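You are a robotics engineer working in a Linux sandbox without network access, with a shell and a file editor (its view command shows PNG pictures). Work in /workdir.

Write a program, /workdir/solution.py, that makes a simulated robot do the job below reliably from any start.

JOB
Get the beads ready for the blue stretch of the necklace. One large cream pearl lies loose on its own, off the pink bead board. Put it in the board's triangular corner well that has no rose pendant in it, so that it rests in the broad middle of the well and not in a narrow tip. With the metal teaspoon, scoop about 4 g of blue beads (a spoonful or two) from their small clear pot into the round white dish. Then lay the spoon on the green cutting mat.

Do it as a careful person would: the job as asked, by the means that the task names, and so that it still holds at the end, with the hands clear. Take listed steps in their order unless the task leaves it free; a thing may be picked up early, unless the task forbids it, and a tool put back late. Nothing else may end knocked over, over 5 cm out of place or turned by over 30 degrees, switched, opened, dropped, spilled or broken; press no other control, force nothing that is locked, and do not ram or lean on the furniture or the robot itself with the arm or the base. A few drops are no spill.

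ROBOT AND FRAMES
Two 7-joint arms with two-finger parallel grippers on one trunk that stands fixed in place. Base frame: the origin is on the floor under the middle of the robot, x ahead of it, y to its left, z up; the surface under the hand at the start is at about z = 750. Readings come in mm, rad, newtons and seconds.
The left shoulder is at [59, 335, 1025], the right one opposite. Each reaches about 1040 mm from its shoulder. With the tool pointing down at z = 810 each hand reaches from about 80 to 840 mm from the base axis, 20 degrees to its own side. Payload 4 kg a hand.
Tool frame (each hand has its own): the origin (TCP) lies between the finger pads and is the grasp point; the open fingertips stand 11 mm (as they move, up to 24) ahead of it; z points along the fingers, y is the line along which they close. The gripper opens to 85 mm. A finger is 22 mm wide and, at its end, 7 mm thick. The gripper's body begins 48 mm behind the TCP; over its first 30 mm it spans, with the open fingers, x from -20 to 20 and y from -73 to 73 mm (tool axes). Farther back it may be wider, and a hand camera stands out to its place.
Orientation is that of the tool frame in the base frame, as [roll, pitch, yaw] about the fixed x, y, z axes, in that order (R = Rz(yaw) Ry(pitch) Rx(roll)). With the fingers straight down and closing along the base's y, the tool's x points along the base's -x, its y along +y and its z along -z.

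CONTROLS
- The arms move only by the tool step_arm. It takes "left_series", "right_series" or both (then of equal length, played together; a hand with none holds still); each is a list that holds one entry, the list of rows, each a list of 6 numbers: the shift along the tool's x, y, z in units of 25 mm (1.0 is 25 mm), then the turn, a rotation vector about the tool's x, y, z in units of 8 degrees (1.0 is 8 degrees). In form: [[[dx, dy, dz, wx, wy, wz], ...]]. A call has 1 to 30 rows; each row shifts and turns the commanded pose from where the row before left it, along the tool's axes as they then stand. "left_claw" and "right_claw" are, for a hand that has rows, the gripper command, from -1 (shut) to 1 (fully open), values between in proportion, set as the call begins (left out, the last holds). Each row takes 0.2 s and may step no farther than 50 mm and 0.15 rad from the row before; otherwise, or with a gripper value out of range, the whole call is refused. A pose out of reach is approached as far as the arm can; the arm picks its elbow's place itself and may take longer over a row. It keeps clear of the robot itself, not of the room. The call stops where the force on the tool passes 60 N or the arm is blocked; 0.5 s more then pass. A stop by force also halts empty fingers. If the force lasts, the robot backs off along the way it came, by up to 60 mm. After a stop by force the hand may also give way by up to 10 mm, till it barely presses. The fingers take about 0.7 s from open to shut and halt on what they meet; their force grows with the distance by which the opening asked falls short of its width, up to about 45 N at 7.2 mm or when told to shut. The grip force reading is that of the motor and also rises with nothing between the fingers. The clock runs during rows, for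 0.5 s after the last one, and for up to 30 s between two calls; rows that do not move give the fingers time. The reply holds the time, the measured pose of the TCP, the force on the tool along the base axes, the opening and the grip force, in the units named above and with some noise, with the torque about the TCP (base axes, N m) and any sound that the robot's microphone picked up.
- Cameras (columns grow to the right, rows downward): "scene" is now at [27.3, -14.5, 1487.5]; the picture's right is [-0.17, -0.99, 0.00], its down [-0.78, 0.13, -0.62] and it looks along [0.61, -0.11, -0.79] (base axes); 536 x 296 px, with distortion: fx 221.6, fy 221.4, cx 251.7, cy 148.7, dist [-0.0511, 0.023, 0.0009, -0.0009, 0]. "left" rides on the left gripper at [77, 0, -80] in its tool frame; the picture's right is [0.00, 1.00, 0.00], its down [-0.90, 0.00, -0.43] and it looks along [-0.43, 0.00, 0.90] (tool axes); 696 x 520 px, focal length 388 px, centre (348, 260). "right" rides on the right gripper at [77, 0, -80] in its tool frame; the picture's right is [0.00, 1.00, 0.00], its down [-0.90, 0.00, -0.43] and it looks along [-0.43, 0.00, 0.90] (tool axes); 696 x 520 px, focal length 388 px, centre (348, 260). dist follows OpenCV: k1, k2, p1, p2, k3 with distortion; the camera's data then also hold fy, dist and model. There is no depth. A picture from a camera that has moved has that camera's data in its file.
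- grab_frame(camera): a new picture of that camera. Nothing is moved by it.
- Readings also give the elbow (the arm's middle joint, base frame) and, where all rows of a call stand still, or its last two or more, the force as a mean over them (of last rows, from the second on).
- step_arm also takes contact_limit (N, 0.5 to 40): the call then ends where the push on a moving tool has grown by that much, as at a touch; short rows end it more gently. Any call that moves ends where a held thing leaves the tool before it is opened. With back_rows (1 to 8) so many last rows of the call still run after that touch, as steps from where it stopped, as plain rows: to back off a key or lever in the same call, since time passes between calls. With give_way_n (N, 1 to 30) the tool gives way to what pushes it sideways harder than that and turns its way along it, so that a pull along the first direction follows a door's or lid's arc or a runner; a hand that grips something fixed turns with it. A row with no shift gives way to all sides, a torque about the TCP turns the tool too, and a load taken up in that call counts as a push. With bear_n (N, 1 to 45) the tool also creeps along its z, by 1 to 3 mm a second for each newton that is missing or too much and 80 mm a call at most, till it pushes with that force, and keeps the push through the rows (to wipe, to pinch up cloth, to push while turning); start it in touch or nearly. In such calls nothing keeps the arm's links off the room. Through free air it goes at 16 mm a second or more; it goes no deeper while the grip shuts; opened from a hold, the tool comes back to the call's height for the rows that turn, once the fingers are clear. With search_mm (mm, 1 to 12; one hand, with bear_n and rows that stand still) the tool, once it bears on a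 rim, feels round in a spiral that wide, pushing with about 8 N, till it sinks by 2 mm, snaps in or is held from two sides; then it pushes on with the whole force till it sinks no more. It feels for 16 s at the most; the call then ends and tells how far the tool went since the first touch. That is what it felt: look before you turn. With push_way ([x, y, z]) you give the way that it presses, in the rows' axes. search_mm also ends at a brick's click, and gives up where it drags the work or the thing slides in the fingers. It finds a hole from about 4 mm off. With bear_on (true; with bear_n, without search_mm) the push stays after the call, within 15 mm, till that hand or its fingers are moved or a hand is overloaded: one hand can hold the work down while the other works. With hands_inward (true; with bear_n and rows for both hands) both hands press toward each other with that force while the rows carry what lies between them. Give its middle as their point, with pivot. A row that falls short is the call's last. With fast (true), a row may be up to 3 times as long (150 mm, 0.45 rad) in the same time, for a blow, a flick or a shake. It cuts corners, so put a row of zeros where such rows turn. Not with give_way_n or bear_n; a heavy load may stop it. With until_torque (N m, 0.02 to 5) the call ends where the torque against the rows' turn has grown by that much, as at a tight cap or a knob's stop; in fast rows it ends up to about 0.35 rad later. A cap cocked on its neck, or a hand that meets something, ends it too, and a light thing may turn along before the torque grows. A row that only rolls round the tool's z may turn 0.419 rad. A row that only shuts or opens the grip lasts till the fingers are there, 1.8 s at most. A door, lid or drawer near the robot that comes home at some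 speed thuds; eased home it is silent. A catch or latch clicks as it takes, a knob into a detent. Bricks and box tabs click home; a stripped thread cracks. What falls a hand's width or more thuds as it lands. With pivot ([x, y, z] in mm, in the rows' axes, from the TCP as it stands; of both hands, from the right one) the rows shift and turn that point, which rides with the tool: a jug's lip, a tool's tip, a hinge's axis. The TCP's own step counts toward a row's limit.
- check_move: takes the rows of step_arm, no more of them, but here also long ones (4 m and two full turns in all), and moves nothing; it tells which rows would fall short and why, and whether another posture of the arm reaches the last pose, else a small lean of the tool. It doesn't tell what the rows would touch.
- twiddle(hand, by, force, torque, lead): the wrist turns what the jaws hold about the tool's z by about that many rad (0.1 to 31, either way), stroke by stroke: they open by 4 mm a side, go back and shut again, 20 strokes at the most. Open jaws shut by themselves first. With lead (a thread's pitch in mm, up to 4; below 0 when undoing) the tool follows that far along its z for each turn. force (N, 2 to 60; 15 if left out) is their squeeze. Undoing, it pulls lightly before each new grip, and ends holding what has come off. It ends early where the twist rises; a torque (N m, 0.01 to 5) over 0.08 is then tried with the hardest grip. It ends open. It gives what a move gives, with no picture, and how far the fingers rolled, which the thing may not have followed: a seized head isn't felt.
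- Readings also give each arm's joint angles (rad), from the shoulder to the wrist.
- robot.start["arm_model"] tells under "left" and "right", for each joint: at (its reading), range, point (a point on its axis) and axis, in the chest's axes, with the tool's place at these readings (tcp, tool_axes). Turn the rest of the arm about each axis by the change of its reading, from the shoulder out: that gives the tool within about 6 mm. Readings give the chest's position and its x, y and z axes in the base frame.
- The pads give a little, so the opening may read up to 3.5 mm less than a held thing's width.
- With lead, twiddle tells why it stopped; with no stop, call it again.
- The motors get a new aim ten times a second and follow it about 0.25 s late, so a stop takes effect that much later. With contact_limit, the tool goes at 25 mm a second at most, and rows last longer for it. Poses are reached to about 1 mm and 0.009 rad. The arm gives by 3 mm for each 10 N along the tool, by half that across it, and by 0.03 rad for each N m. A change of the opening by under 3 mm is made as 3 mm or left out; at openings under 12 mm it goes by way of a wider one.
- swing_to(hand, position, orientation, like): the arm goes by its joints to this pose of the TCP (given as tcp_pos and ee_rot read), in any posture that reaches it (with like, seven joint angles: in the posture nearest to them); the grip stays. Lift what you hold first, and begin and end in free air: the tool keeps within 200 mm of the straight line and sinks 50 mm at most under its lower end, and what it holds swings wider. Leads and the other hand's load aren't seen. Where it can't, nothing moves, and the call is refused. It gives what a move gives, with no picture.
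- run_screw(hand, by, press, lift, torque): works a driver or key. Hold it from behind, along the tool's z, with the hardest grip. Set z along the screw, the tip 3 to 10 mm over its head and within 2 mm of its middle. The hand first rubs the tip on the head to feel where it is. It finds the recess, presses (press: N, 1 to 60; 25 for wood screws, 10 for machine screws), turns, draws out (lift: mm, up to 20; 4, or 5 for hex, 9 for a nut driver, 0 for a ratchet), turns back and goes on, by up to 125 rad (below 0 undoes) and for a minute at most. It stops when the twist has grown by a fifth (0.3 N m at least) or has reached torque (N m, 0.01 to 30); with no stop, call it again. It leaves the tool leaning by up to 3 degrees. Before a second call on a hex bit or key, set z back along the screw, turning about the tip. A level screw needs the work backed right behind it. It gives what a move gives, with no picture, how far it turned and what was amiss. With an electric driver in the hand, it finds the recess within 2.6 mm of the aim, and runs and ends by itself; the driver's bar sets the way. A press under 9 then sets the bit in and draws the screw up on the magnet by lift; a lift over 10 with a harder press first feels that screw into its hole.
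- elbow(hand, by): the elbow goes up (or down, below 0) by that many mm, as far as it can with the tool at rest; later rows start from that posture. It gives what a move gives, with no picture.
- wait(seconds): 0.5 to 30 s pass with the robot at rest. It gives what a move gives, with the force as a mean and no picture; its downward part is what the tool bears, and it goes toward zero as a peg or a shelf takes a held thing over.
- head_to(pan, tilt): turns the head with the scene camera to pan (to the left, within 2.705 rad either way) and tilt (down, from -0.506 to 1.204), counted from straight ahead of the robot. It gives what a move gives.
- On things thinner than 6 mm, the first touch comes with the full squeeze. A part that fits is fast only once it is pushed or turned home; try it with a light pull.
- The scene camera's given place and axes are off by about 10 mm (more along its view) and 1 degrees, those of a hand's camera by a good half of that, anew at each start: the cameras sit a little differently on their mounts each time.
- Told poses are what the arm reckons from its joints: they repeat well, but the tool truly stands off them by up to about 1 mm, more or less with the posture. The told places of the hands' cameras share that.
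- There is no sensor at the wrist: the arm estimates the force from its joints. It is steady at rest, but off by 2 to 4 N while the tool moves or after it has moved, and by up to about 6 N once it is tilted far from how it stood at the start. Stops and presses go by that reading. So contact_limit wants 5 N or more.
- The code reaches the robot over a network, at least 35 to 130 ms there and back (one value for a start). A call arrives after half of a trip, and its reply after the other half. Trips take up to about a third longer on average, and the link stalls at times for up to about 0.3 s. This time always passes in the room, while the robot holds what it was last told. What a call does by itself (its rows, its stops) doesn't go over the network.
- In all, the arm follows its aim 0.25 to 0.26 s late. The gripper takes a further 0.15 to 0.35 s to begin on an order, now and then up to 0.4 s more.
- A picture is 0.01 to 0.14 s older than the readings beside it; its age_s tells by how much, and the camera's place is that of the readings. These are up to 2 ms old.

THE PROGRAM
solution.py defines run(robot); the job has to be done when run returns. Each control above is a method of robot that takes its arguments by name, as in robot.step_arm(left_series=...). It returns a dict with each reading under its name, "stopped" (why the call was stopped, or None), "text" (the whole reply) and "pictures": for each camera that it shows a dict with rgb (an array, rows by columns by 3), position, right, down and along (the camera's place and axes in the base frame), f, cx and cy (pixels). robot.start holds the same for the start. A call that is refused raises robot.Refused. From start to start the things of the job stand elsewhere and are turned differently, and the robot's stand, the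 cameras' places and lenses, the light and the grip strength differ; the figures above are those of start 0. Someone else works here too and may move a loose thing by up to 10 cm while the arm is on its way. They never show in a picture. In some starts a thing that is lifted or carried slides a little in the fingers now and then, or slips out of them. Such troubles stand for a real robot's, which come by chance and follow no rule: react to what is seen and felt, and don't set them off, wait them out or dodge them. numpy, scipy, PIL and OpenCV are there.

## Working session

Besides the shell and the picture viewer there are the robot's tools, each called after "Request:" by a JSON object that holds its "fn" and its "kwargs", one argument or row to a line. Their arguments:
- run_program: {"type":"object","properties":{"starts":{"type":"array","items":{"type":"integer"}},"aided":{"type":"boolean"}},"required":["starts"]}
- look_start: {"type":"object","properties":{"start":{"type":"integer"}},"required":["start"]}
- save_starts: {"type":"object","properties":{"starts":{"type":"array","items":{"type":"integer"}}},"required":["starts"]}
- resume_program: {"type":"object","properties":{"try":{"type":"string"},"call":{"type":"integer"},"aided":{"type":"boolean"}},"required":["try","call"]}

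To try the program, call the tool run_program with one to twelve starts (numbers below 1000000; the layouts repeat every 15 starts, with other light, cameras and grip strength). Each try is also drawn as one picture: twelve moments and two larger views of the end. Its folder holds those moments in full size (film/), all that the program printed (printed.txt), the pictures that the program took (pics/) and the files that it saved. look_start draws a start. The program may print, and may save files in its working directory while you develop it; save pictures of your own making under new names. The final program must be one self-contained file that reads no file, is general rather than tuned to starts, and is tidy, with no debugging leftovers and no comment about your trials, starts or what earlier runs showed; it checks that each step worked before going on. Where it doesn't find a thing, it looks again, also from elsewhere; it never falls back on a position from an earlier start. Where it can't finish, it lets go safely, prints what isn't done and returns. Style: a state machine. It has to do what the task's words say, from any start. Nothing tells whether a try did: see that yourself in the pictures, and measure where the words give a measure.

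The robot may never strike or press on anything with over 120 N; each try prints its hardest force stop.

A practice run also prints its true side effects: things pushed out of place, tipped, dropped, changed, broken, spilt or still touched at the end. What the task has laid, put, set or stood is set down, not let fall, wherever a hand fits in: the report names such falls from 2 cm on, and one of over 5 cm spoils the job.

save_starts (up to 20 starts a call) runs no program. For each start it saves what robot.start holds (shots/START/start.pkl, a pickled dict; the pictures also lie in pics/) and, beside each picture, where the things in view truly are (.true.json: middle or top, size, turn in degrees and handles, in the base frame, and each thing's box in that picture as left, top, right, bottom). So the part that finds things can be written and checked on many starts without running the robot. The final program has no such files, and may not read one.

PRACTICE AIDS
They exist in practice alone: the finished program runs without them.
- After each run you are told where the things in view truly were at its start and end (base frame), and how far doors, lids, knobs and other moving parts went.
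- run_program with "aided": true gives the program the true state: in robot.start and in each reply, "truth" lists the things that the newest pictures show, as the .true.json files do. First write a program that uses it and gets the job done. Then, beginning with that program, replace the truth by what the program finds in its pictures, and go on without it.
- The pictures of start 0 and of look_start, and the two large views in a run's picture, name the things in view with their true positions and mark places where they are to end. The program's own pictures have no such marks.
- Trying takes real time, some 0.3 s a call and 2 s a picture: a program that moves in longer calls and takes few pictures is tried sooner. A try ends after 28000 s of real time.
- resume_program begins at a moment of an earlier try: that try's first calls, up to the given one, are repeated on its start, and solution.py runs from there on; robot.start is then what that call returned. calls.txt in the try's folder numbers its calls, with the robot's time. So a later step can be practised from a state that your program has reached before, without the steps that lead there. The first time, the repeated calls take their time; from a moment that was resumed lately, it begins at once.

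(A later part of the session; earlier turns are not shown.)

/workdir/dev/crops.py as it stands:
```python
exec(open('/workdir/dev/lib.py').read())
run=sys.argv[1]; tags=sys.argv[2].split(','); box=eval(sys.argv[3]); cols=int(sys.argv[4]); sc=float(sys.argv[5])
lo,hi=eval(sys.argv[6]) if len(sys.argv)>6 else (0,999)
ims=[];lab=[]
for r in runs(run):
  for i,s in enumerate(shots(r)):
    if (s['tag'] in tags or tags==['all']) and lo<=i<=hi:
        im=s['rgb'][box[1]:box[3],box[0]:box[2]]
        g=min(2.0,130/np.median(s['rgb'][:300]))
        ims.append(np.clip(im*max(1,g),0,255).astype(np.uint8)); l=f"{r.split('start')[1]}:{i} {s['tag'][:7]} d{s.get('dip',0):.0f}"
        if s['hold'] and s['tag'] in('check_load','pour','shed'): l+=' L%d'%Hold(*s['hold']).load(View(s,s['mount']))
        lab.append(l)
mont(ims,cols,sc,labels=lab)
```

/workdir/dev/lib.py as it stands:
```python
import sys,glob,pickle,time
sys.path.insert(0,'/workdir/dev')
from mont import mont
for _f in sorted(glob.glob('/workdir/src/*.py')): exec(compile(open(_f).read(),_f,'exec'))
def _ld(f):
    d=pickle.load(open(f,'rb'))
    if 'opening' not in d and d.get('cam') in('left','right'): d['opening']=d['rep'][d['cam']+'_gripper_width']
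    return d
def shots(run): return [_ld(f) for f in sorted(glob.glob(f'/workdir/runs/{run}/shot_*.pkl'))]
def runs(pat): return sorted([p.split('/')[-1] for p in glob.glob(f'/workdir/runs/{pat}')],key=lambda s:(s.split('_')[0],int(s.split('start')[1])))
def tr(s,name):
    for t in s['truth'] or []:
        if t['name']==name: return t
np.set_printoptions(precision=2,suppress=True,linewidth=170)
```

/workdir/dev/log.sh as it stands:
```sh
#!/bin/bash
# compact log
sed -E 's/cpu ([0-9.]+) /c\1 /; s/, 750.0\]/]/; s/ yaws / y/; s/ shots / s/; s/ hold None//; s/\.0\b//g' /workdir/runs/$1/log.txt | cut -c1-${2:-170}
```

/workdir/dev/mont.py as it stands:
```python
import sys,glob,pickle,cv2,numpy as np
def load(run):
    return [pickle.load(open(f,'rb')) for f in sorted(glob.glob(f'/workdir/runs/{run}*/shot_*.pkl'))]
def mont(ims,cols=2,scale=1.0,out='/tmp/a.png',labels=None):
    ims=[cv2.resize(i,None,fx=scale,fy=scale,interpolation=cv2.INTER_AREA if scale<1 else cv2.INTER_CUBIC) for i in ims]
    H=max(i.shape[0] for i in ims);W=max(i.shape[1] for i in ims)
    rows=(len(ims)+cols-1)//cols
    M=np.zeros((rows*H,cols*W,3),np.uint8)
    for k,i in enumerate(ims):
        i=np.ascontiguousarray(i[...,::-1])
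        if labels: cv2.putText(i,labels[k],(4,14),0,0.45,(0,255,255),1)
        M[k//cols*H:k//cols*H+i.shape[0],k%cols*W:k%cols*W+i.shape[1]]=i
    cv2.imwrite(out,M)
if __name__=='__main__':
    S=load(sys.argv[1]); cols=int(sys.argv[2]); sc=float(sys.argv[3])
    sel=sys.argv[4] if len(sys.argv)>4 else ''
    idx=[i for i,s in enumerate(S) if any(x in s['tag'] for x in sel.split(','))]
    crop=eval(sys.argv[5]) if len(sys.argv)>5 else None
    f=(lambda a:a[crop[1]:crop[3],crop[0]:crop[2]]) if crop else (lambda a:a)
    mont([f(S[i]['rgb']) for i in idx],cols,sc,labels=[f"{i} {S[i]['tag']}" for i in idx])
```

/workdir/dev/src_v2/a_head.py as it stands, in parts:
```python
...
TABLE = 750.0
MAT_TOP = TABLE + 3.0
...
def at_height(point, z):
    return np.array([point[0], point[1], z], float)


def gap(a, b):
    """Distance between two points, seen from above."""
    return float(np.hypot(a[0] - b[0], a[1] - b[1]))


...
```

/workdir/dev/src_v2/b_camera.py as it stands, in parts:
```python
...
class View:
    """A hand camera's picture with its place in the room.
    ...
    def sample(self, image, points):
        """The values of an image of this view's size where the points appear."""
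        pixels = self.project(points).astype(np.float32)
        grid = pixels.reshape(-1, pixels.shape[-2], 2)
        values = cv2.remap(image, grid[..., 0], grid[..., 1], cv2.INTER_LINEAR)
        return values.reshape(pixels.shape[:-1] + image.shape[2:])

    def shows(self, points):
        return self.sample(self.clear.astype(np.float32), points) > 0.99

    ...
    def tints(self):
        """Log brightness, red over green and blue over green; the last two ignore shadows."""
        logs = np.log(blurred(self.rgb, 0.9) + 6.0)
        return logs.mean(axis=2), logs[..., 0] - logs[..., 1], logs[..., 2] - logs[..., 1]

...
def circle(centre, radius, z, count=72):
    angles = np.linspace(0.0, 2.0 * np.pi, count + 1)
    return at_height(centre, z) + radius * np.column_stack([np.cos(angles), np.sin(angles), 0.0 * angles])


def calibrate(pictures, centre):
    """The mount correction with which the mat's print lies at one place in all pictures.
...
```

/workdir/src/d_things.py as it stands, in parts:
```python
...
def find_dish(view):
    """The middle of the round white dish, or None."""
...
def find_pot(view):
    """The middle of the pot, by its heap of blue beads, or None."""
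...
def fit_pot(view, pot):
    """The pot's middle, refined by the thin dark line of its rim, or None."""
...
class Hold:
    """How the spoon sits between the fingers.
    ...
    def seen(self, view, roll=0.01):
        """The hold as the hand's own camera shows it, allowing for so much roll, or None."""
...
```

Request:
{"fn": "run_program", "kwargs": {
  "starts": [15,16,17,18,19,20,21,22],
  "aided": true
}}

```text
start 15: the program ran to its end; ended at 307 s after 196 calls; force stops 0; side effects: none; picture: runs/023_start15/film.png
truly, at the start (base frame, mm): 8 mm cream pearl bead middle [600.0, -210.0, 754.0], turned -90.0 degrees; bead board corner well top [744.0, -142.0, 755.0], turned -90.0 degrees; teaspoon middle [517.0, 340.0, 757.0], turned 59.0 degrees; pot of blue beads middle [591.0, -285.0, 780.0], turned 110.0 degrees; sorting dish middle [424.0, 78.0, 766.0], turned -162.0 degrees; cutting mat middle [868.0, -50.0, 751.0], turned -90.0 degrees; rose pendant middle [730.0, 15.0, 769.0], turned -90.0 degrees; pliers middle [728.0, -488.0, 758.0], turned -20.0 degrees; beading line spool middle [821.0, 166.0, 773.0], turned -90.0 degrees; cream pearl bead middle [743.0, -59.0, 766.0], turned 0.0 degrees; blue pearl bead middle [745.0, -76.0, 766.0], turned -80.0 degrees; 8 mm purple pearl bead middle [856.0, -357.0, 758.0], turned -139.0 degrees; gold lobster clasp middle [771.0, -74.0, 766.0], turned -76.0 degrees; 4 mm silver ring lid middle [869.0, 123.0, 767.0], turned to -0.0 degrees (shut 0.0, open 105.0); 4 mm gold ring lid middle [869.0, 91.0, 767.0], turned to -0.0 degrees (shut 0.0, open 105.0); 10 mm green pearl bead middle [894.0, -350.0, 759.0], turned -63.0 degrees
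truly, at the end (base frame, mm): bead board corner well top [742.0, -141.0, 755.0], turned -90.0 degrees; teaspoon middle [730.0, 162.0, 760.0], turned 45.0 degrees; pot of blue beads middle [593.0, -284.0, 780.0], turned 106.0 degrees; sorting dish middle [424.0, 78.0, 766.0], turned -162.0 degrees; cutting mat middle [868.0, -50.0, 751.0], turned -90.0 degrees
truly, parts that move: 4 mm silver ring lid turns from 0 (shut) to 105 (open) degrees: -0 at the start, -0 to -0 on the way, -0 at the end; 4 mm gold ring lid turns from 0 (shut) to 105 (open) degrees: -0 at the start, -0 to -0 on the way, -0 at the end; bead organiser lid turns from 0 (shut) to 110 (open) degrees: -0 at the start, -0 to -0 on the way, -0 at the end; 5 mm silver ring lid turns from 0 (shut) to 105 (open) degrees: -0 at the start, -0 to -0 on the way, -0 at the end; 5 mm gold ring lid turns from 0 (shut) to 105 (open) degrees: -0 at the start, -0 to -0 on the way, -0 at the end; 6 mm silver ring lid turns from 0 (shut) to 105 (open) degrees: -0 at the start, -0 to -0 on the way, -0 at the end; 6 mm gold ring lid turns from 0 (shut) to 105 (open) degrees: -0 at the start, -0 to -0 on the way, -0 at the end
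take_spoon: the spoon is not where it was seen
take_spoon: stopped in row 5 (right hand): the held thing left the tool; the commanded pose is now the measured one
The job is done; the dish holds 17 beads, about 3.9 g.

start 16: the program ran to its end; ended at 804 s after 522 calls; force stops 0; side effects: something was spilt; picture: runs/023_start16/film.png
truly, at the start (base frame, mm): 8 mm cream pearl bead middle [600.0, -160.0, 754.0], turned -90.0 degrees; bead board corner well top [744.0, -92.0, 755.0], turned -90.0 degrees; teaspoon middle [519.0, 431.0, 757.0], turned 120.0 degrees; pot of blue beads middle [423.0, 91.0, 780.0], turned -178.0 degrees; sorting dish middle [564.0, 126.0, 766.0], turned -16.0 degrees; cutting mat middle [868.0, 0.0, 751.0], turned -90.0 degrees; rose pendant middle [730.0, 65.0, 769.0], turned -90.0 degrees; gold eye pin middle [813.0, -12.0, 756.0], turned 84.0 degrees; gold eye pin middle [816.0, -7.0, 756.0], turned -90.0 degrees; bead design board middle [866.0, -7.0, 759.0], turned -90.0 degrees; pliers middle [728.0, -438.0, 758.0], turned -20.0 degrees; 8 mm purple pearl bead middle [854.0, -299.0, 758.0], turned -43.0 degrees; tray of white pearls middle [893.0, -25.0, 761.0], turned -99.0 degrees
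truly, at the end (base frame, mm): bead board corner well top [744.0, -94.0, 755.0], turned -89.0 degrees; teaspoon middle [745.0, 241.0, 760.0], turned 29.0 degrees; pot of blue beads middle [421.0, 88.0, 780.0], turned -178.0 degrees; sorting dish middle [564.0, 126.0, 766.0], turned -16.0 degrees; cutting mat middle [868.0, 0.0, 751.0], turned -90.0 degrees
truly, parts that move: 4 mm silver ring lid turns from 0 (shut) to 105 (open) degrees: -0 at the start, -0 to -0 on the way, -0 at the end; 4 mm gold ring lid turns from 0 (shut) to 105 (open) degrees: -0 at the start, -0 to -0 on the way, -0 at the end; 5 mm silver ring lid turns from 0 (shut) to 105 (open) degrees: -0 at the start, -0 to -0 on the way, -0 at the end; 5 mm gold ring lid turns from 0 (shut) to 105 (open) degrees: -0 at the start, -0 to -0 on the way, -0 at the end; 6 mm silver ring lid turns from 0 (shut) to 105 (open) degrees: -0 at the start, -0 to -0 on the way, -0 at the end; 6 mm gold ring lid turns from 0 (shut) to 105 (open) degrees: -0 at the start, -0 to -0 on the way, -0 at the end; 7 mm silver ring lid turns from 0 (shut) to 105 (open) degrees: -0 at the start, -0 to -0 on the way, -0 at the end; beading line end turns from 0 (shut) to 150 (open) degrees: 0 at the start, 0 to 0 on the way, 0 at the end
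put_back: stopped in row 1 (left hand): the held thing left the tool; the commanded pose is now the measured one
take_spoon: stopped in row 5 (left hand): the held thing left the tool; the commanded pose is now the measured one
take_spoon: stopped in row 7 (left hand): the held thing left the tool; the commanded pose is now the measured one
take_spoon: stopped in row 4 (left hand): the held thing left the tool; the commanded pose is now the measured one
Not done: the dish is not seen to hold about 4 g of beads.

start 17: the program ran to its end; ended at 201 s after 143 calls; force stops 0; side effects: none; picture: runs/023_start17/film.png
truly, at the start (base frame, mm): 8 mm cream pearl bead middle [500.0, -160.0, 754.0], turned -90.0 degrees; bead board corner well top [644.0, -92.0, 755.0], turned -90.0 degrees; teaspoon middle [481.0, 440.0, 757.0], turned 57.0 degrees; pot of blue beads middle [470.0, 74.0, 780.0], turned 87.0 degrees; sorting dish middle [345.0, 124.0, 766.0], turned -16.0 degrees; cutting mat middle [768.0, 0.0, 751.0], turned -90.0 degrees; gold lobster clasp middle [634.0, -75.0, 757.0], turned -134.0 degrees; cream pearl bead middle [661.0, -62.0, 766.0], turned 136.0 degrees; cream pearl bead middle [652.0, -47.0, 766.0], turned -87.0 degrees; cream pearl bead middle [646.0, -32.0, 766.0], turned -44.0 degrees; cream pearl bead middle [644.0, -20.0, 766.0], turned -1.0 degrees; cream pearl bead middle [643.0, -15.0, 766.0], turned -93.0 degrees; cream pearl bead middle [643.0, -9.0, 766.0], turned 0.0 degrees; rose pendant middle [630.0, 65.0, 769.0], turned -90.0 degrees; cream pearl bead middle [643.0, -3.0, 766.0], turned -145.0 degrees; gold lobster clasp middle [671.0, -24.0, 766.0], turned -76.0 degrees
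truly, at the end (base frame, mm): bead board corner well top [644.0, -92.0, 755.0], turned -90.0 degrees; teaspoon middle [645.0, 226.0, 760.0], turned 45.0 degrees; pot of blue beads middle [470.0, 75.0, 780.0], turned 90.0 degrees; sorting dish middle [345.0, 124.0, 766.0], turned -16.0 degrees; cutting mat middle [768.0, 0.0, 751.0], turned -90.0 degrees; gift box lid middle [600.0, 820.0, 758.0], turned -94.0 degrees; kitchen scale tare button middle [609.0, -846.0, 769.0], slid to -0.0 (shut 0.0, open 2.0); gift box middle [640.0, 700.0, 764.0], turned -84.0 degrees
truly, parts that move: 4 mm silver ring lid turns from 0 (shut) to 105 (open) degrees: -0 at the start, -0 to -0 on the way, -0 at the end; 4 mm gold ring lid turns from 0 (shut) to 105 (open) degrees: -0 at the start, -0 to -0 on the way, -0 at the end; 5 mm silver ring lid turns from 0 (shut) to 105 (open) degrees: -0 at the start, -0 to -0 on the way, -0 at the end; 5 mm gold ring lid turns from 0 (shut) to 105 (open) degrees: -0 at the start, -0 to -0 on the way, -0 at the end; 6 mm silver ring lid turns from 0 (shut) to 105 (open) degrees: -0 at the start, -0 to -0 on the way, -0 at the end; 6 mm gold ring lid turns from 0 (shut) to 105 (open) degrees: -0 at the start, -0 to -0 on the way, -0 at the end; beading line end turns from 0 (shut) to 150 (open) degrees: 0 at the start, 0 to 0 on the way, 0 at the end; kitchen scale tare button slides from 0 (shut) to 2 (open) mm: -0 at the start, -0 to -0 on the way, -0 at the end
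aim_at_pot: the pot's rim or the spoon's bowl was not made out
The job is done; the dish holds 18 beads, about 4.1 g.

start 18: the program ran to its end; ended at 286 s after 190 calls; force stops 0; side effects: none; picture: runs/023_start18/film.png
truly, at the start (base frame, mm): 8 mm cream pearl bead middle [550.0, -260.0, 754.0], turned -90.0 degrees; bead board corner well top [694.0, -192.0, 755.0], turned -90.0 degrees; teaspoon middle [360.0, 374.0, 757.0], turned 113.0 degrees; pot of blue beads middle [415.0, -191.0, 780.0], turned -101.0 degrees; sorting dish middle [509.0, -13.0, 766.0], turned 46.0 degrees; cutting mat middle [818.0, -100.0, 751.0], turned -90.0 degrees; rose pendant middle [680.0, -34.0, 769.0], turned -90.0 degrees; beading line spool middle [771.0, 116.0, 773.0], turned -90.0 degrees; gold lobster clasp middle [721.0, -124.0, 766.0], turned -76.0 degrees; pliers middle [678.0, -537.0, 758.0], turned -20.0 degrees; 4 mm silver ring lid middle [819.0, 73.0, 767.0], turned to -0.0 degrees (shut 0.0, open 105.0); 8 mm purple pearl bead middle [800.0, -384.0, 758.0], turned -86.0 degrees; 4 mm gold ring lid middle [819.0, 41.0, 767.0], turned to -0.0 degrees (shut 0.0, open 105.0); 8 mm purple pearl bead middle [804.0, -399.0, 758.0], turned -43.0 degrees; 5 mm silver ring lid middle [839.0, 74.0, 767.0], turned to -0.0 degrees (shut 0.0, open 105.0); 8 mm purple pearl bead middle [806.0, -407.0, 758.0], turned -139.0 degrees
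truly, at the end (base frame, mm): bead board corner well top [695.0, -193.0, 755.0], turned -89.0 degrees; teaspoon middle [697.0, -308.0, 760.0], turned 30.0 degrees; pot of blue beads middle [415.0, -197.0, 780.0], turned -101.0 degrees; sorting dish middle [509.0, -13.0, 766.0], turned 46.0 degrees; cutting mat middle [818.0, -100.0, 751.0], turned -90.0 degrees
truly, parts that move: 4 mm silver ring lid turns from 0 (shut) to 105 (open) degrees: -0 at the start, -0 to -0 on the way, -0 at the end; 4 mm gold ring lid turns from 0 (shut) to 105 (open) degrees: -0 at the start, -0 to -0 on the way, -0 at the end; 5 mm silver ring lid turns from 0 (shut) to 105 (open) degrees: -0 at the start, -0 to -0 on the way, -0 at the end; 5 mm gold ring lid turns from 0 (shut) to 105 (open) degrees: -0 at the start, -0 to -0 on the way, -0 at the end; 6 mm silver ring lid turns from 0 (shut) to 105 (open) degrees: -0 at the start, -0 to -0 on the way, -0 at the end; 6 mm gold ring lid turns from 0 (shut) to 105 (open) degrees: -0 at the start, -0 to -0 on the way, -0 at the end; 7 mm silver ring lid turns from 0 (shut) to 105 (open) degrees: -0 at the start, -0 to -0 on the way, -0 at the end; beading line end turns from 0 (shut) to 150 (open) degrees: 0 at the start, 0 to 0 on the way, 0 at the end
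scoop: the spoon has slid or the pot has moved
The job is done; the dish holds 20 beads, about 4.6 g.

start 19: the program ran to its end; ended at 240 s after 153 calls; force stops 0; side effects: none; picture: runs/023_start19/film.png
truly, at the start (base frame, mm): 8 mm cream pearl bead middle [600.0, -210.0, 754.0], turned -90.0 degrees; bead board corner well top [744.0, -142.0, 755.0], turned -90.0 degrees; teaspoon middle [497.0, 356.0, 757.0], turned -52.0 degrees; pot of blue beads middle [531.0, -141.0, 780.0], turned -44.0 degrees; sorting dish middle [418.0, 71.0, 766.0], turned 177.0 degrees; cutting mat middle [868.0, -50.0, 751.0], turned -90.0 degrees; pliers middle [728.0, -488.0, 758.0], turned -20.0 degrees; cream pearl bead middle [744.0, -70.0, 766.0], turned -1.0 degrees; cream pearl bead middle [743.0, -65.0, 766.0], turned -93.0 degrees; 8 mm purple pearl bead middle [854.0, -349.0, 758.0], turned -43.0 degrees; cream pearl bead middle [743.0, -53.0, 766.0], turned -145.0 degrees; 8 mm purple pearl bead middle [856.0, -357.0, 758.0], turned -139.0 degrees; cream pearl bead middle [744.0, -48.0, 766.0], turned -162.0 degrees; 10 mm pink pearl bead middle [892.0, -288.0, 759.0], turned -43.0 degrees; 10 mm green pearl bead middle [894.0, -350.0, 759.0], turned -63.0 degrees; rose pendant middle [730.0, 15.0, 769.0], turned -90.0 degrees
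truly, at the end (base frame, mm): 8 mm cream pearl bead middle [742.0, -141.0, 759.0], turned -91.0 degrees; bead board corner well top [741.0, -141.0, 755.0], turned -90.0 degrees; teaspoon middle [729.0, 145.0, 760.0], turned -45.0 degrees; pot of blue beads middle [530.0, -142.0, 780.0], turned -43.0 degrees; sorting dish middle [418.0, 71.0, 766.0], turned 177.0 degrees; cutting mat middle [868.0, -50.0, 751.0], turned -90.0 degrees
truly, parts that move: 4 mm silver ring lid turns from 0 (shut) to 105 (open) degrees: -0 at the start, -0 to -0 on the way, -0 at the end; 4 mm gold ring lid turns from 0 (shut) to 105 (open) degrees: -0 at the start, -0 to -0 on the way, -0 at the end; 5 mm silver ring lid turns from 0 (shut) to 105 (open) degrees: -0 at the start, -0 to -0 on the way, -0 at the end; 5 mm gold ring lid turns from 0 (shut) to 105 (open) degrees: -0 at the start, -0 to -0 on the way, -0 at the end; 6 mm silver ring lid turns from 0 (shut) to 105 (open) degrees: -0 at the start, -0 to -0 on the way, -0 at the end; 6 mm gold ring lid turns from 0 (shut) to 105 (open) degrees: -0 at the start, -0 to -0 on the way, -0 at the end; 7 mm silver ring lid turns from 0 (shut) to 105 (open) degrees: -0 at the start, -0 to -0 on the way, -0 at the end; beading line end turns from 0 (shut) to 150 (open) degrees: 0 at the start, 0 to 0 on the way, 0 at the end
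take_spoon: stopped in row 7 (left hand): the held thing left the tool; the commanded pose is now the measured one
aim_at_pot: stopped in row 10 (left hand): the held thing left the tool; the commanded pose is now the measured one
The job is done; the dish holds 16 beads, about 3.7 g.

start 20: the program ran to its end; ended at 200 s after 140 calls; force stops 0; side effects: none; picture: runs/023_start20/film.png
truly, at the start (base frame, mm): 8 mm cream pearl bead middle [550.0, -210.0, 754.0], turned -90.0 degrees; bead board corner well top [694.0, -142.0, 755.0], turned -90.0 degrees; teaspoon middle [406.0, 266.0, 757.0], turned -143.0 degrees; pot of blue beads middle [392.0, -174.0, 780.0], turned -34.0 degrees; sorting dish middle [398.0, -21.0, 766.0], turned -89.0 degrees; cutting mat middle [818.0, -50.0, 751.0], turned -90.0 degrees; rose pendant middle [680.0, 15.0, 769.0], turned -90.0 degrees; beading line spool middle [771.0, 166.0, 773.0], turned -90.0 degrees; gold lobster clasp middle [721.0, -74.0, 766.0], turned -76.0 degrees; 4 mm silver ring lid middle [819.0, 123.0, 767.0], turned to -0.0 degrees (shut 0.0, open 105.0); 4 mm gold ring lid middle [819.0, 91.0, 767.0], turned to -0.0 degrees (shut 0.0, open 105.0); 5 mm silver ring lid middle [840.0, 124.0, 767.0], turned to -0.0 degrees (shut 0.0, open 105.0); 5 mm gold ring lid middle [840.0, 90.0, 767.0], turned to -0.0 degrees (shut 0.0, open 105.0); 6 mm silver ring lid middle [859.0, 124.0, 767.0], turned to -0.0 degrees (shut 0.0, open 105.0); 6 mm gold ring lid middle [860.0, 90.0, 767.0], turned to -0.0 degrees (shut 0.0, open 105.0); bead design board middle [816.0, -57.0, 759.0], turned -90.0 degrees
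truly, at the end (base frame, mm): 8 mm cream pearl bead middle [692.0, -144.0, 759.0], turned -90.0 degrees; bead board corner well top [694.0, -143.0, 755.0], turned -89.0 degrees; teaspoon middle [681.0, 144.0, 760.0], turned -44.0 degrees; pot of blue beads middle [400.0, -168.0, 780.0], turned -35.0 degrees; sorting dish middle [398.0, -21.0, 766.0], turned -89.0 degrees; cutting mat middle [818.0, -50.0, 751.0], turned -90.0 degrees
truly, parts that move: 4 mm silver ring lid turns from 0 (shut) to 105 (open) degrees: -0 at the start, -0 to -0 on the way, -0 at the end; 4 mm gold ring lid turns from 0 (shut) to 105 (open) degrees: -0 at the start, -0 to -0 on the way, -0 at the end; 5 mm silver ring lid turns from 0 (shut) to 105 (open) degrees: -0 at the start, -0 to -0 on the way, -0 at the end; 5 mm gold ring lid turns from 0 (shut) to 105 (open) degrees: -0 at the start, -0 to -0 on the way, -0 at the end; 6 mm silver ring lid turns from 0 (shut) to 105 (open) degrees: -0 at the start, -0 to -0 on the way, -0 at the end; 6 mm gold ring lid turns from 0 (shut) to 105 (open) degrees: -0 at the start, -0 to -0 on the way, -0 at the end; 7 mm silver ring lid turns from 0 (shut) to 105 (open) degrees: -0 at the start, -0 to -0 on the way, -0 at the end; beading line end turns from 0 (shut) to 150 (open) degrees: 0 at the start, 0 to 0 on the way, 0 at the end
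The job is done; the dish holds 16 beads, about 3.7 g.

start 21: the program ran to its end; ended at 354 s after 246 calls; force stops 0; side effects: none; picture: runs/023_start21/film.png
truly, at the start (base frame, mm): 8 mm cream pearl bead middle [550.0, -210.0, 754.0], turned -90.0 degrees; bead board corner well top [694.0, -142.0, 755.0], turned -90.0 degrees; teaspoon middle [490.0, 416.0, 757.0], turned -95.0 degrees; pot of blue beads middle [354.0, -178.0, 780.0], turned -50.0 degrees; sorting dish middle [439.0, 195.0, 766.0], turned 10.0 degrees; cutting mat middle [818.0, -50.0, 751.0], turned -90.0 degrees; rose pendant middle [680.0, 15.0, 769.0], turned -90.0 degrees; cream pearl bead middle [694.0, -48.0, 766.0], turned -162.0 degrees; gold lobster clasp middle [721.0, -74.0, 766.0], turned -76.0 degrees; beading line spool middle [771.0, 166.0, 773.0], turned -90.0 degrees; gold eye pin middle [763.0, -62.0, 756.0], turned 84.0 degrees; gold eye pin middle [766.0, -57.0, 756.0], turned -90.0 degrees; 4 mm silver ring lid middle [819.0, 123.0, 767.0], turned to -0.0 degrees (shut 0.0, open 105.0); 4 mm gold ring lid middle [819.0, 91.0, 767.0], turned to -0.0 degrees (shut 0.0, open 105.0); 5 mm silver ring lid middle [840.0, 124.0, 767.0], turned to -0.0 degrees (shut 0.0, open 105.0); bead design board middle [816.0, -57.0, 759.0], turned -90.0 degrees
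truly, at the end (base frame, mm): bead board corner well top [694.0, -145.0, 755.0], turned -89.0 degrees; teaspoon middle [681.0, 145.0, 760.0], turned -45.0 degrees; pot of blue beads middle [355.0, -178.0, 780.0], turned -47.0 degrees; sorting dish middle [439.0, 195.0, 766.0], turned 10.0 degrees; cutting mat middle [818.0, -50.0, 751.0], turned -90.0 degrees
truly, parts that move: 4 mm silver ring lid turns from 0 (shut) to 105 (open) degrees: -0 at the start, -0 to -0 on the way, -0 at the end; 4 mm gold ring lid turns from 0 (shut) to 105 (open) degrees: -0 at the start, -0 to -0 on the way, -0 at the end; 5 mm silver ring lid turns from 0 (shut) to 105 (open) degrees: -0 at the start, -0 to -0 on the way, -0 at the end; 5 mm gold ring lid turns from 0 (shut) to 105 (open) degrees: -0 at the start, -0 to -0 on the way, -0 at the end; 6 mm silver ring lid turns from 0 (shut) to 105 (open) degrees: -0 at the start, -0 to -0 on the way, -0 at the end; 6 mm gold ring lid turns from 0 (shut) to 105 (open) degrees: -0 at the start, -0 to -0 on the way, -0 at the end; 7 mm silver ring lid turns from 0 (shut) to 105 (open) degrees: -0 at the start, -0 to -0 on the way, -0 at the end
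aim_at_pot: the pot's rim or the spoon's bowl was not made out
aim_at_pot: the pot's rim or the spoon's bowl was not made out
aim_at_pot: the pot's rim or the spoon's bowl was not made out
aim_at_pot: the pot's rim or the spoon's bowl was not made out
aim_at_pot: the pot's rim or the spoon's bowl was not made out
aim_at_pot: the pot's rim or the spoon's bowl was not made out
aim_at_pot: the pot's rim or the spoon's bowl was not made out
aim_at_pot: the pot's rim or the spoon's bowl was not made out
aim_at_pot: the pot's rim or the spoon's bowl was not made out
Not done: the dish is not seen to hold about 4 g of beads.

start 22: the program ran to its end; ended at 286 s after 225 calls; force stops 0; side effects: none; picture: runs/023_start22/film.png
truly, at the start (base frame, mm): 8 mm cream pearl bead middle [550.0, -210.0, 754.0], turned -90.0 degrees; bead board corner well top [694.0, -142.0, 755.0], turned -90.0 degrees; teaspoon middle [430.0, 320.0, 757.0], turned -70.0 degrees; pot of blue beads middle [530.0, -11.0, 780.0], turned 13.0 degrees; sorting dish middle [381.0, 49.0, 766.0], turned 9.0 degrees; cutting mat middle [818.0, -50.0, 751.0], turned -90.0 degrees; rose pendant middle [680.0, 15.0, 769.0], turned -90.0 degrees; beading line spool middle [771.0, 166.0, 773.0], turned -90.0 degrees; 4 mm silver ring lid middle [819.0, 123.0, 767.0], turned to -0.0 degrees (shut 0.0, open 105.0); 4 mm gold ring lid middle [819.0, 91.0, 767.0], turned to -0.0 degrees (shut 0.0, open 105.0); 5 mm silver ring lid middle [840.0, 124.0, 767.0], turned to -0.0 degrees (shut 0.0, open 105.0); pliers middle [678.0, -488.0, 758.0], turned -20.0 degrees; 5 mm gold ring lid middle [840.0, 90.0, 767.0], turned to -0.0 degrees (shut 0.0, open 105.0); 6 mm silver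 ring lid middle [859.0, 124.0, 767.0], turned to -0.0 degrees (shut 0.0, open 105.0); 8 mm purple pearl bead middle [800.0, -334.0, 758.0], turned -86.0 degrees; 6 mm gold ring lid middle [860.0, 90.0, 767.0], turned to -0.0 degrees (shut 0.0, open 105.0)
truly, at the end (base frame, mm): bead board corner well top [694.0, -142.0, 755.0], turned -90.0 degrees; teaspoon middle [430.0, 320.0, 757.0], turned -70.0 degrees; pot of blue beads middle [530.0, -11.0, 780.0], turned 13.0 degrees; sorting dish middle [381.0, 49.0, 766.0], turned 9.0 degrees; cutting mat middle [818.0, -50.0, 751.0], turned -90.0 degrees
truly, parts that move: 4 mm silver ring lid turns from 0 (shut) to 105 (open) degrees: -0 at the start, -0 to -0 on the way, -0 at the end; 4 mm gold ring lid turns from 0 (shut) to 105 (open) degrees: -0 at the start, -0 to -0 on the way, -0 at the end; 5 mm silver ring lid turns from 0 (shut) to 105 (open) degrees: -0 at the start, -0 to -0 on the way, -0 at the end; 5 mm gold ring lid turns from 0 (shut) to 105 (open) degrees: -0 at the start, -0 to -0 on the way, -0 at the end; 6 mm silver ring lid turns from 0 (shut) to 105 (open) degrees: -0 at the start, -0 to -0 on the way, -0 at the end; 6 mm gold ring lid turns from 0 (shut) to 105 (open) degrees: -0 at the start, -0 to -0 on the way, -0 at the end
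survey: the left camera could not be calibrated
survey: the left camera could not be calibrated
survey: the left camera could not be calibrated
survey: the left camera could not be calibrated
survey: the left camera could not be calibrated
survey: the left camera could not be calibrated
survey: the left camera could not be calibrated
survey: the left camera could not be calibrated
survey: the left camera could not be calibrated
Not done: the table could not be surveyed; the pearl is not seen to rest in the middle of its well; the dish is not seen to hold about 4 g of beads; the spoon is not seen to lie on the mat.
```

```bash
cd /workdir; dev/log.sh 023_start16 140 | grep -v ' check ' | sed -E 's/ beads/ b/; s/ y\[.*\] dip/ d/; s/ left c[0-9.]+//; s/ pot \[[^]]*\]//; s/SETBACK stopped in/SLIP/; s/\(left hand.*//' | awk '/  load|  dish/{printf "[%s %s] ", $2,$3; next} {print}' | grep -v '^ *[0-9.]* check_load' | sed -E 's/\] +[0-9.]+ check_load s[0-9]+/]/' | sed -n '5,90p' | cut -c1-110
```

```text
 108.3 place_pearl right c0.1 s16 w 12 b 0 d 0
 112.2 swing right
 116.9 check_pearl right c0.2 s17 w 85.2 b 0 d 0
 122.9 plan_spoon s17 w 85.2 b 0 d 0
 141.5 take_spoon s20 hold [98, 0, 0, 0] w 7.6 b 0 d 0
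 145.3 aim_at_pot s21 hold [97.4, -2.7, -0, -0] w 7.6 b 0 d 0
 159 scoop s22 hold [97.4, -2.7, -0, -0] w 7.2 b 0 d 0
[load 9] hold [89.2, -9.2, 0.5, -0] w 7.2 b 0 d 0
 164.2 pour s25 hold [89.2, -9.2, 0.5, -0] w 7.2 b 0 d 0
 164.2 pour s25 hold [89.2, -9.2, 0.5, -0] w 7.2 b 0 d 0
 178.9 put_back s26 w 22.8 b 0 d 0
 188.6 plan_spoon s27 w 84.8 b 0 d 0
 218.3 take_spoon s30 hold [98, 0, 0, 0] w 7.6 b 0 d 0
[load 6] hold [96.4, -3.7, 0.2, -0] w 7.6 b 0 d 0
 226.2 pour s33 hold [96.4, -3.7, 0.2, -0] w 7.6 b 0 d 0
 226.2 pour s33 hold [96.4, -3.7, 0.2, -0] w 7.6 b 0 d 0
 240.9 put_back s34 w 23.2 b 0 d 0
 251.1 plan_spoon s35 w 84.8 b 0 d 0
 281 take_spoon s38 hold [98, 0, 0, 0] w 7.9 b 0 d 0
[load 6] hold [97.3, -4.1, -0.2, -0] w 7.9 b 0 d 0
 289.1 pour s41 hold [97.3, -4.1, -0.2, -0] w 7.6 b 0 d 0
 289.1 pour s41 hold [97.3, -4.1, -0.2, -0] w 7.6 b 0 d 0
 303.7 put_back s42 w 23.6 b 0 d 0
 313.8 plan_spoon s43 w 84.8 b 0 d 0
 343.7 take_spoon s46 hold [98, 0, 0, 0] w 7.6 b 0 d 0
[load 6] hold [96.7, -3.8, -0.3, -0] w 7.6 b 0 d 0
 351.6 pour s49 hold [96.7, -3.8, -0.3, -0] w 7.6 b 0 d 0
 351.6 pour s49 hold [96.7, -3.8, -0.3, -0] w 7.6 b 0 d 0
 365.9 put_back s50 w 22.8 b 0 d 0
 376 plan_spoon s51 w 85.2 b 0 d 0
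 405.5 take_spoon s54 hold [98, 0, 0, 0] w 6.5 b 0 d 0
 406.5 SLIP row 1 
 406.5 put_back s54 hold [98, 0, 0, 0] w 0 b 0 d 0
 409.6 recover s54 w 6 b 0 d 0
 412.5 plan_spoon s55 w 84.8 b 0 d 0
 435.3 SLIP row 5 
 435.3 take_spoon s57 hold [98, 0, 0, 0] w 0 b 0 d 0
 438.7 recover s57 w 6 b 0 d 0
 441.6 plan_spoon s58 w 85.2 b 0 d 0
 465.1 take_spoon s61 hold [98, 0, 0, 0] w 7.6 b 0 d 0
[load 2] hold [97.1, -2.1, 0.4, 0] w 7.6 b 0 d 0
 472.6 pour s64 hold [97.1, -2.1, 0.4, 0] w 7.6 b 0 d 0
 477.7 pour s66 hold [97.1, -2.1, 0.4, 0] w 7.6 b 0 d 0
 482.9 pour s68 hold [97.1, -2.1, 0.4, 0] w 7.6 b 0 d 0
 488.1 pour s70 hold [97.1, -2.1, 0.4, 0] w 7.6 b 0 d 0
 493.3 pour s72 hold [97.1, -2.1, 0.4, 0] w 7.6 b 0 d 0
 498.4 pour s74 hold [97.1, -2.1, 0.4, 0] w 7.6 b 0 d 0
 503.6 pour s76 hold [97.1, -2.1, 0.4, 0] w 7.6 b 0 d 0
 508.7 pour s78 hold [97.1, -2.1, 0.4, 0] w 6.8 b 0 d 0
 508.7 pour s78 hold [97.1, -2.1, 0.4, 0] w 6.8 b 0 d 0
 523.1 put_back s79 w 22.8 b 0 d 0
 533.1 plan_spoon s80 w 85.2 b 0 d 0
 562.7 SLIP row 7 
 562.7 take_spoon s82 hold [98, 0, 0, 0] w 0 b 0 d 0
 565.8 recover s82 w 6 b 0 d 0
 568.8 plan_spoon s83 w 85.2 b 0 d 0
 591.6 SLIP row 4 
 591.6 take_spoon s85 hold [98, 0, 0, 0] w 0 b 0 d 0
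 595 recover s85 w 6 b 0 d 0
 597.9 plan_spoon s86 w 84.8 b 0 d 0
 621.4 take_spoon s89 hold [98, 0, 0, 0] w 7.6 b 0 d 0
[load 2] hold [97.4, -1.6, -0.3, -0] w 7.6 b 0 d 0
 628.5 pour s92 hold [97.4, -1.6, -0.3, -0] w 7.6 b 0 d 0
 633.6 pour s94 hold [97.4, -1.6, -0.3, -0] w 7.6 b 0 d 0
 633.6 pour s94 hold [97.4, -1.6, -0.3, -0] w 7.6 b 0 d 0
 647.6 put_back s95 w 23.2 b 0 d 0
 650.5 plan_spoon s96 w 85.2 b 0 d 0
 672.8 take_spoon s99 hold [98, 0, 0, 0] w 7.9 b 0 d 0
[load 1] hold [98.4, -1.5, -0.8, -0] w 7.9 b 0 d 0
 679.9 pour s102 hold [98.4, -1.5, -0.8, -0] w 7.9 b 0 d 0
 685 pour s104 hold [98.4, -1.5, -0.8, -0] w 7.9 b 0 d 0
 690.2 pour s106 hold [98.4, -1.5, -0.8, -0] w 7.9 b 0 d 0
 695.3 pour s108 hold [98.4, -1.5, -0.8, -0] w 7.9 b 0 d 0
 700.5 pour s110 hold [98.4, -1.5, -0.8, -0] w 7.6 b 0 d 0
 705.6 pour s112 hold [98.4, -1.5, -0.8, -0] w 7.6 b 0 d 0
 710.8 pour s114 hold [98.4, -1.5, -0.8, -0] w 7.6 b 0 d 0
 715.9 pour s116 hold [98.4, -1.5, -0.8, -0] w 7.6 b 0 d 0
 721 pour s118 hold [98.4, -1.5, -0.8, -0] w 7.6 b 0 d 0
 726.2 pour s120 hold [98.4, -1.5, -0.8, -0] w 7.6 b 0 d 0
 731.3 pour s122 hold [98.4, -1.5, -0.8, -0] w 7.6 b 0 d 0
 736.4 pour s124 hold [98.4, -1.5, -0.8, -0] w 7.6 b 0 d 0
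 741.6 pour s126 hold [98.4, -1.5, -0.8, -0] w 7.2 b 0 d 0
 741.6 pour s126 hold [98.4, -1.5, -0.8, -0] w 7.2 b 0 d 0
 755.5 put_back s127 w 22.8 b 0 d 0
 758.8 plan_spoon s128 w 85.2 b 0 d 0
 781.4 take_spoon s131 hold [98, 0, 0, 0] w 7.6 b 0 d 0
```

```bash
cd /workdir; python3 dev/crops.py 023_start16 all 0,0,696,520 3 0.6 21,26; dev/log.sh 023_start16 170 | head -12 | cut -c1-170
```

```text
  20.2 swing left
  56.5 survey right c8.9 s12 pot [424.9, 86.9] w 85.2 beads 0 y[0, 0] dip 0
  84.9 choose_well right c0.2 s14 pot [424.9, 86.9] w 85.2 beads 0 y[0, 0] dip 0
  97 pick_pearl right c0.3 s16 pot [424.9, 86.9] w 7.9 beads 0 y[0, 0] dip 0
 108.3 place_pearl right c0.1 s16 pot [424.9, 86.9] w 12 beads 0 y[0, 0] dip 0
 112.2 swing right
 116.9 check_pearl right c0.2 s17 pot [424.9, 86.9] w 85.2 beads 0 y[0, 0] dip 0
 122.9 plan_spoon left c0.5 s17 pot [424.9, 86.9] w 85.2 beads 0 y[0, 0] dip 0
 141.5 take_spoon left c0.7 s20 pot [424.9, 86.9] hold [98, 0, 0, 0] w 7.6 beads 0 y[0, 0] dip 0
 145.3 aim_at_pot left c0.5 s21 pot [420.3, 90.7] hold [97.4, -2.7, -0, -0] w 7.6 beads 0 y[75, 75] dip 0
 159 scoop left c0 s22 pot [420.3, 90.7] hold [97.4, -2.7, -0, -0] w 7.2 beads 0 y[75, 75] dip 0
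 159    load 9
```

View /tmp/a.png

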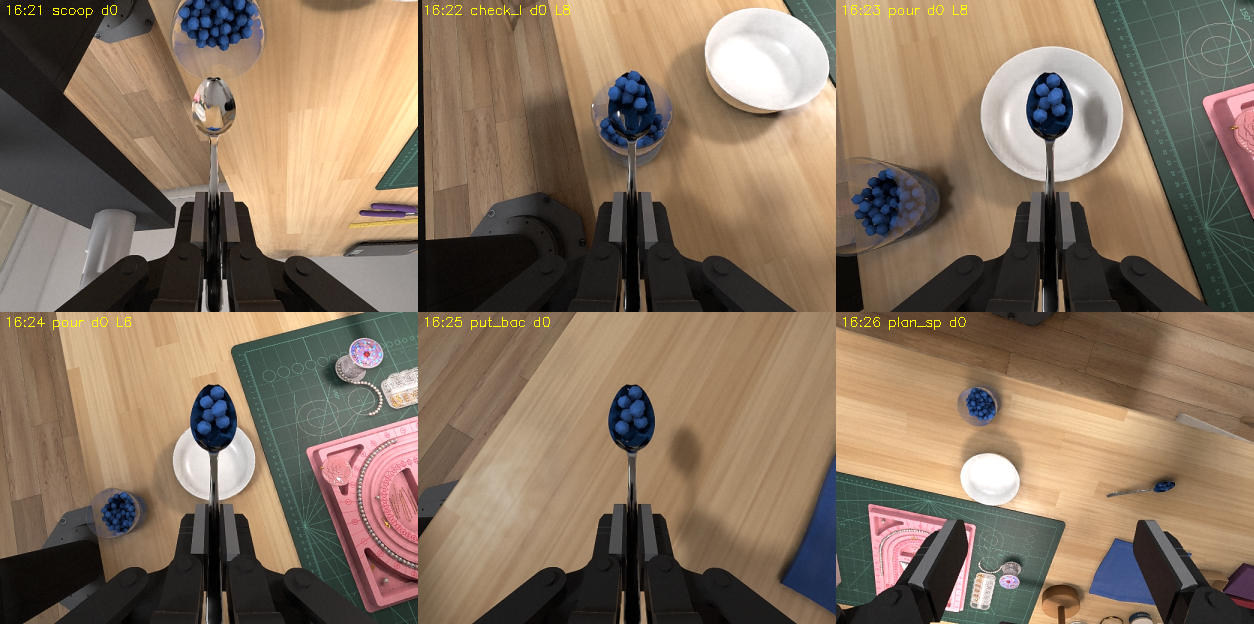

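```bash
cd /workdir; cat > dev/dishes.py <<'E'
exec(open('/workdir/dev/lib.py').read())
for r in runs(sys.argv[1]):
  o=[]
  for i,s in enumerate(shots(r)):
    t=tr(s,'sorting dish')
    if s['tag'] in sys.argv[2].split(',') and t and s['by']!='calibrate_camera':
        v=View(s,s['mount']); c=at_height(t['centre'],TABLE+20)
        P=np.concatenate([circle(c,q,TABLE+20,24) for q in (35.,45.)]); seen=v.shows(P)
        if seen.mean()<0.6: continue
        O=circle(c,80.,TABLE,24); so=v.shows(O)
        f=find_dish(v)
        m=lambda k,P,seen: np.median(v.sample(v.tints[k],P)[seen])
        o.append('%d:%s in(%.1f %.2f %.2f) out(%.1f %.2f %.2f)'%(i,'NONE' if f is None else '%.0f'%gap(f,c),m(0,P,seen),m(1,P,seen),m(2,P,seen),m(0,O,so),m(1,O,so),m(2,O,so)))
  print(r,len(o),'fail',sum('NONE' in x for x in o),' | '.join(([x for x in o if 'NONE' in x][:1]+[x for x in o if 'NONE' not in x])[:2]))
E
python3 dev/dishes.py '0[12][93]_*' pour 2>&1 | grep -v "^013"
```

```text
019_start0 4 fail 0 23:1 in(4.9 0.08 -0.01) out(4.6 0.23 -0.22) | 24:1 in(4.9 0.09 -0.01) out(4.7 0.23 -0.24)
019_start1 4 fail 0 23:1 in(5.1 0.04 -0.06) out(4.8 0.17 -0.25) | 24:1 in(4.8 0.04 -0.05) out(4.6 0.19 -0.28)
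019_start2 2 fail 0 27:0 in(4.9 0.10 -0.08) out(4.7 0.24 -0.26) | 28:0 in(4.7 0.11 -0.08) out(4.6 0.23 -0.26)
019_start3 4 fail 0 23:1 in(5.2 0.07 -0.06) out(5.0 0.23 -0.31) | 24:1 in(5.0 0.08 -0.07) out(4.9 0.24 -0.31)
019_start4 0 fail 0 
019_start7 6 fail 0 27:0 in(4.9 0.08 -0.05) out(4.8 0.24 -0.28) | 28:0 in(4.8 0.08 -0.05) out(4.8 0.24 -0.26)
023_start15 4 fail 0 29:0 in(4.8 0.08 -0.05) out(4.6 0.24 -0.28) | 30:0 in(4.7 0.08 -0.05) out(4.6 0.25 -0.29)
023_start16 54 fail 34 23:NONE in(5.2 0.03 -0.01) out(4.8 0.19 -0.25) | 63:0 in(5.2 0.03 -0.01) out(4.7 0.18 -0.24)
023_start17 4 fail 0 25:1 in(5.0 0.03 -0.04) out(4.8 0.19 -0.23) | 26:1 in(5.0 0.03 -0.04) out(4.9 0.20 -0.22)
023_start18 6 fail 0 23:1 in(5.3 0.07 -0.03) out(5.2 0.19 -0.23) | 24:1 in(5.1 0.08 -0.03) out(5.1 0.20 -0.23)
023_start19 2 fail 0 30:1 in(5.0 -0.00 -0.01) out(4.8 0.16 -0.18) | 31:1 in(4.9 -0.00 -0.01) out(4.7 0.17 -0.21)
023_start20 4 fail 0 23:1 in(4.7 0.11 -0.10) out(4.6 0.27 -0.32) | 24:0 in(4.5 0.11 -0.09) out(4.7 0.27 -0.32)
023_start21 2 fail 0 32:2 in(5.0 0.06 -0.08) out(4.8 0.20 -0.25) | 33:1 in(4.9 0.08 -0.08) out(4.8 0.22 -0.27)
023_start22 0 fail 0 
```

```bash
cd /workdir; cat > dev/pots.py <<'E'
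exec(open('/workdir/dev/lib.py').read())
import inspect
for r in runs(sys.argv[1]):
  o=[]
  for i,s in enumerate(shots(r)):
    t=tr(s,'pot of blue beads')
    if s['tag']=='aim_at_pot' and t and s['opening']>6.6:
        v=View(s,s['mount']); p=find_pot(v)
        if p is None: o.append(f'{i}:nopot'); continue
        rim=fit_pot(v,p); h=Hold(*s['hold'],opening=s['opening']); h=Hold(*s['hold'][:3],0.,s['opening']).seen(v)
        o.append('%d:%.0f/%s/%s'%(i,gap(p,t['centre']),'NORIM' if rim is None else '%.1f'%gap(rim,t['centre']),'NOBOWL' if h is None else 'ok'))
  print(r,' '.join(o[:10]))
E
python3 dev/pots.py '023_*'; python3 dev/crops.py '023_start[12][17]' aim_at_pot 150,40,560,330 4 0.9 20,26
```

```text
023_start15 26:1/0.3/ok 33:0/0.4/ok 39:1/1.1/ok
023_start16 20:3/2.7/ok
023_start17 20:0/NORIM/ok 22:0/0.3/ok 29:1/0.4/ok
023_start18 20:0/0.2/ok 27:1/1.1/ok 34:1/1.1/ok 43:1/1.1/ok
023_start19 27:0/0.3/ok
023_start20 20:1/0.8/ok 27:1/0.9/ok
023_start21 20:8/NORIM/ok 22:6/NORIM/ok 24:6/NORIM/ok 29:7/1.4/ok 36:7/3.6/ok 45:3/NORIM/ok 47:2/NORIM/ok 49:3/NORIM/ok 55:7/NORIM/ok 57:3/NORIM/ok
023_start22 
```

View /tmp/a.png

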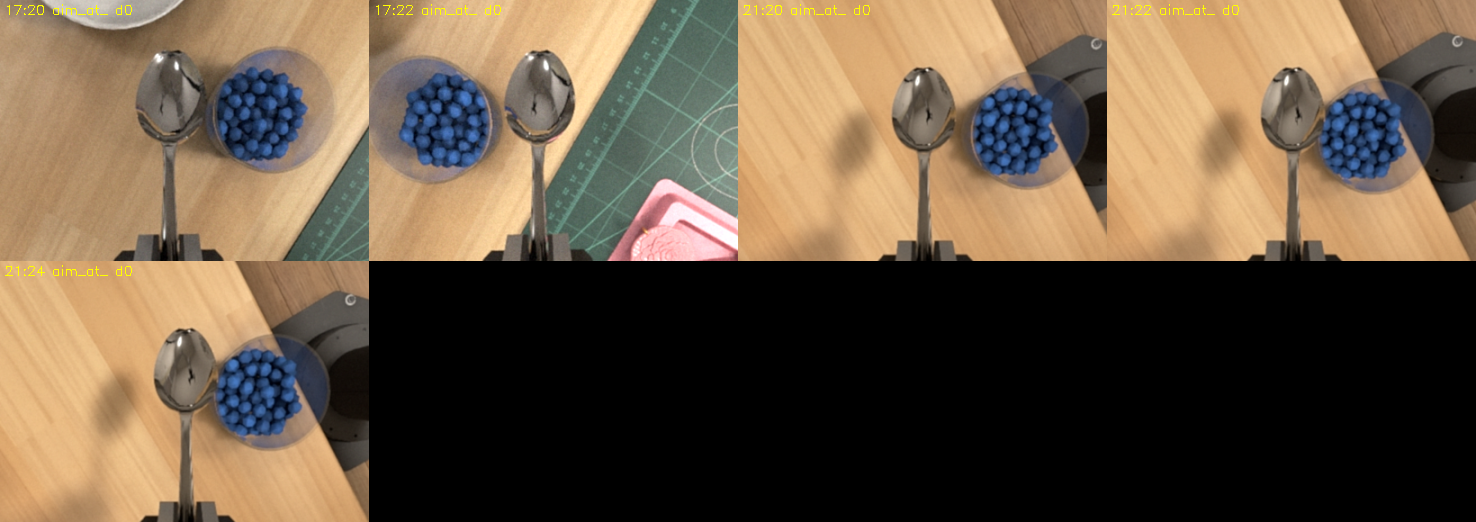

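```bash
cd /workdir; cat > /tmp/d.py <<'E'
exec(open('/workdir/dev/lib.py').read())
S=shots('023_start16'); ims=[]
_f=fit_outline
def fit_outline(*a):
    o=_f(*a); print('  fit',a[3],o); return o
for i in (23,24,63):
    s=S[i]; v=View(s,s['mount']); print(i,find_dish(v))
    ims+=[np.dstack([np.clip(v.colour*900,0,255)]*3).astype(np.uint8)]
    bright = v.tints[0] > np.median(v.tints[0][v.clear]) - 0.35
    ims+=[np.dstack([(v.colour<.11)&bright,v.blue>.3,v.clear&False]).astype(np.uint8)*255]
fit_outline=_f
for r in runs('023_*'):
    S=shots(r); o=[]
    for cam,sg in (('left',1),('right',-1)):
        P=[s for s in S if s['by']=='calibrate_camera' and s['cam']==cam][:5]
        if P:
            mat=P[0]['state']['mat']; tgt=np.array([mat[0]+75,mat[2 if sg>0 else 1]-sg*110,MAT_TOP])
            m,n=calibrate(P,tgt); o.append((n,np.round(mat),np.round(m[:3],1)))
    print(r,o)
ims+=[s['rgb'] for s in shots('023_start22')[:6]]
mont(ims,4,0.55)
E
python3 /tmp/d.py
```

```text
  fit [563.   126.06] (array([563.44, 125.07]), 0.05555555555555555)
23 None
  fit [564.19 128.54] (array([563.33, 123.71]), 0.25)
24 None
  fit [556.44 127.42] (array([563.68, 125.79]), 0.3611111111111111)
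63 [563.68 125.79 750.  ]
023_start15 [(1343, array([ 642., -358.,  247.]), array([6.4, 3.4, 3.5])), (1310, array([ 642., -358.,  247.]), array([-1.8, -4.9,  1.3]))]
023_start16 [(894, array([ 645., -309.,  315.]), array([-2.2, -2.7, -3.1])), (1615, array([ 645., -309.,  315.]), array([-1.5, -0.2,  6. ]))]
023_start17 [(1420, array([ 539., -310.,  295.]), array([7.9, 4.4, 2.2])), (1473, array([ 539., -310.,  295.]), array([2.3, 4.1, 8. ]))]
023_start18 [(1117, array([ 588., -388.,  207.]), array([ 3.1,  1.6, 11.7])), (1602, array([ 588., -388.,  207.]), array([-2. ,  2.1, -8.5]))]
023_start19 [(674, array([ 642., -358.,  261.]), array([ 2.5,  1.4, -6.5])), (1727, array([ 642., -358.,  261.]), array([2.9, 1.6, 3.8]))]
023_start20 [(1707, array([ 588., -346.,  257.]), array([ 9. , -7. ,  2.4])), (1430, array([ 588., -346.,  257.]), array([-2.4,  3.3, -5.4]))]
023_start21 [(1850, array([ 601., -360.,  264.]), array([-4.1,  2.9, -6.1])), (1864, array([ 601., -360.,  264.]), array([-3.1,  1.1,  5.6]))]
023_start22 [(0, array([ 346., -354.,  264.]), array([0., 0., 0.]))]
```

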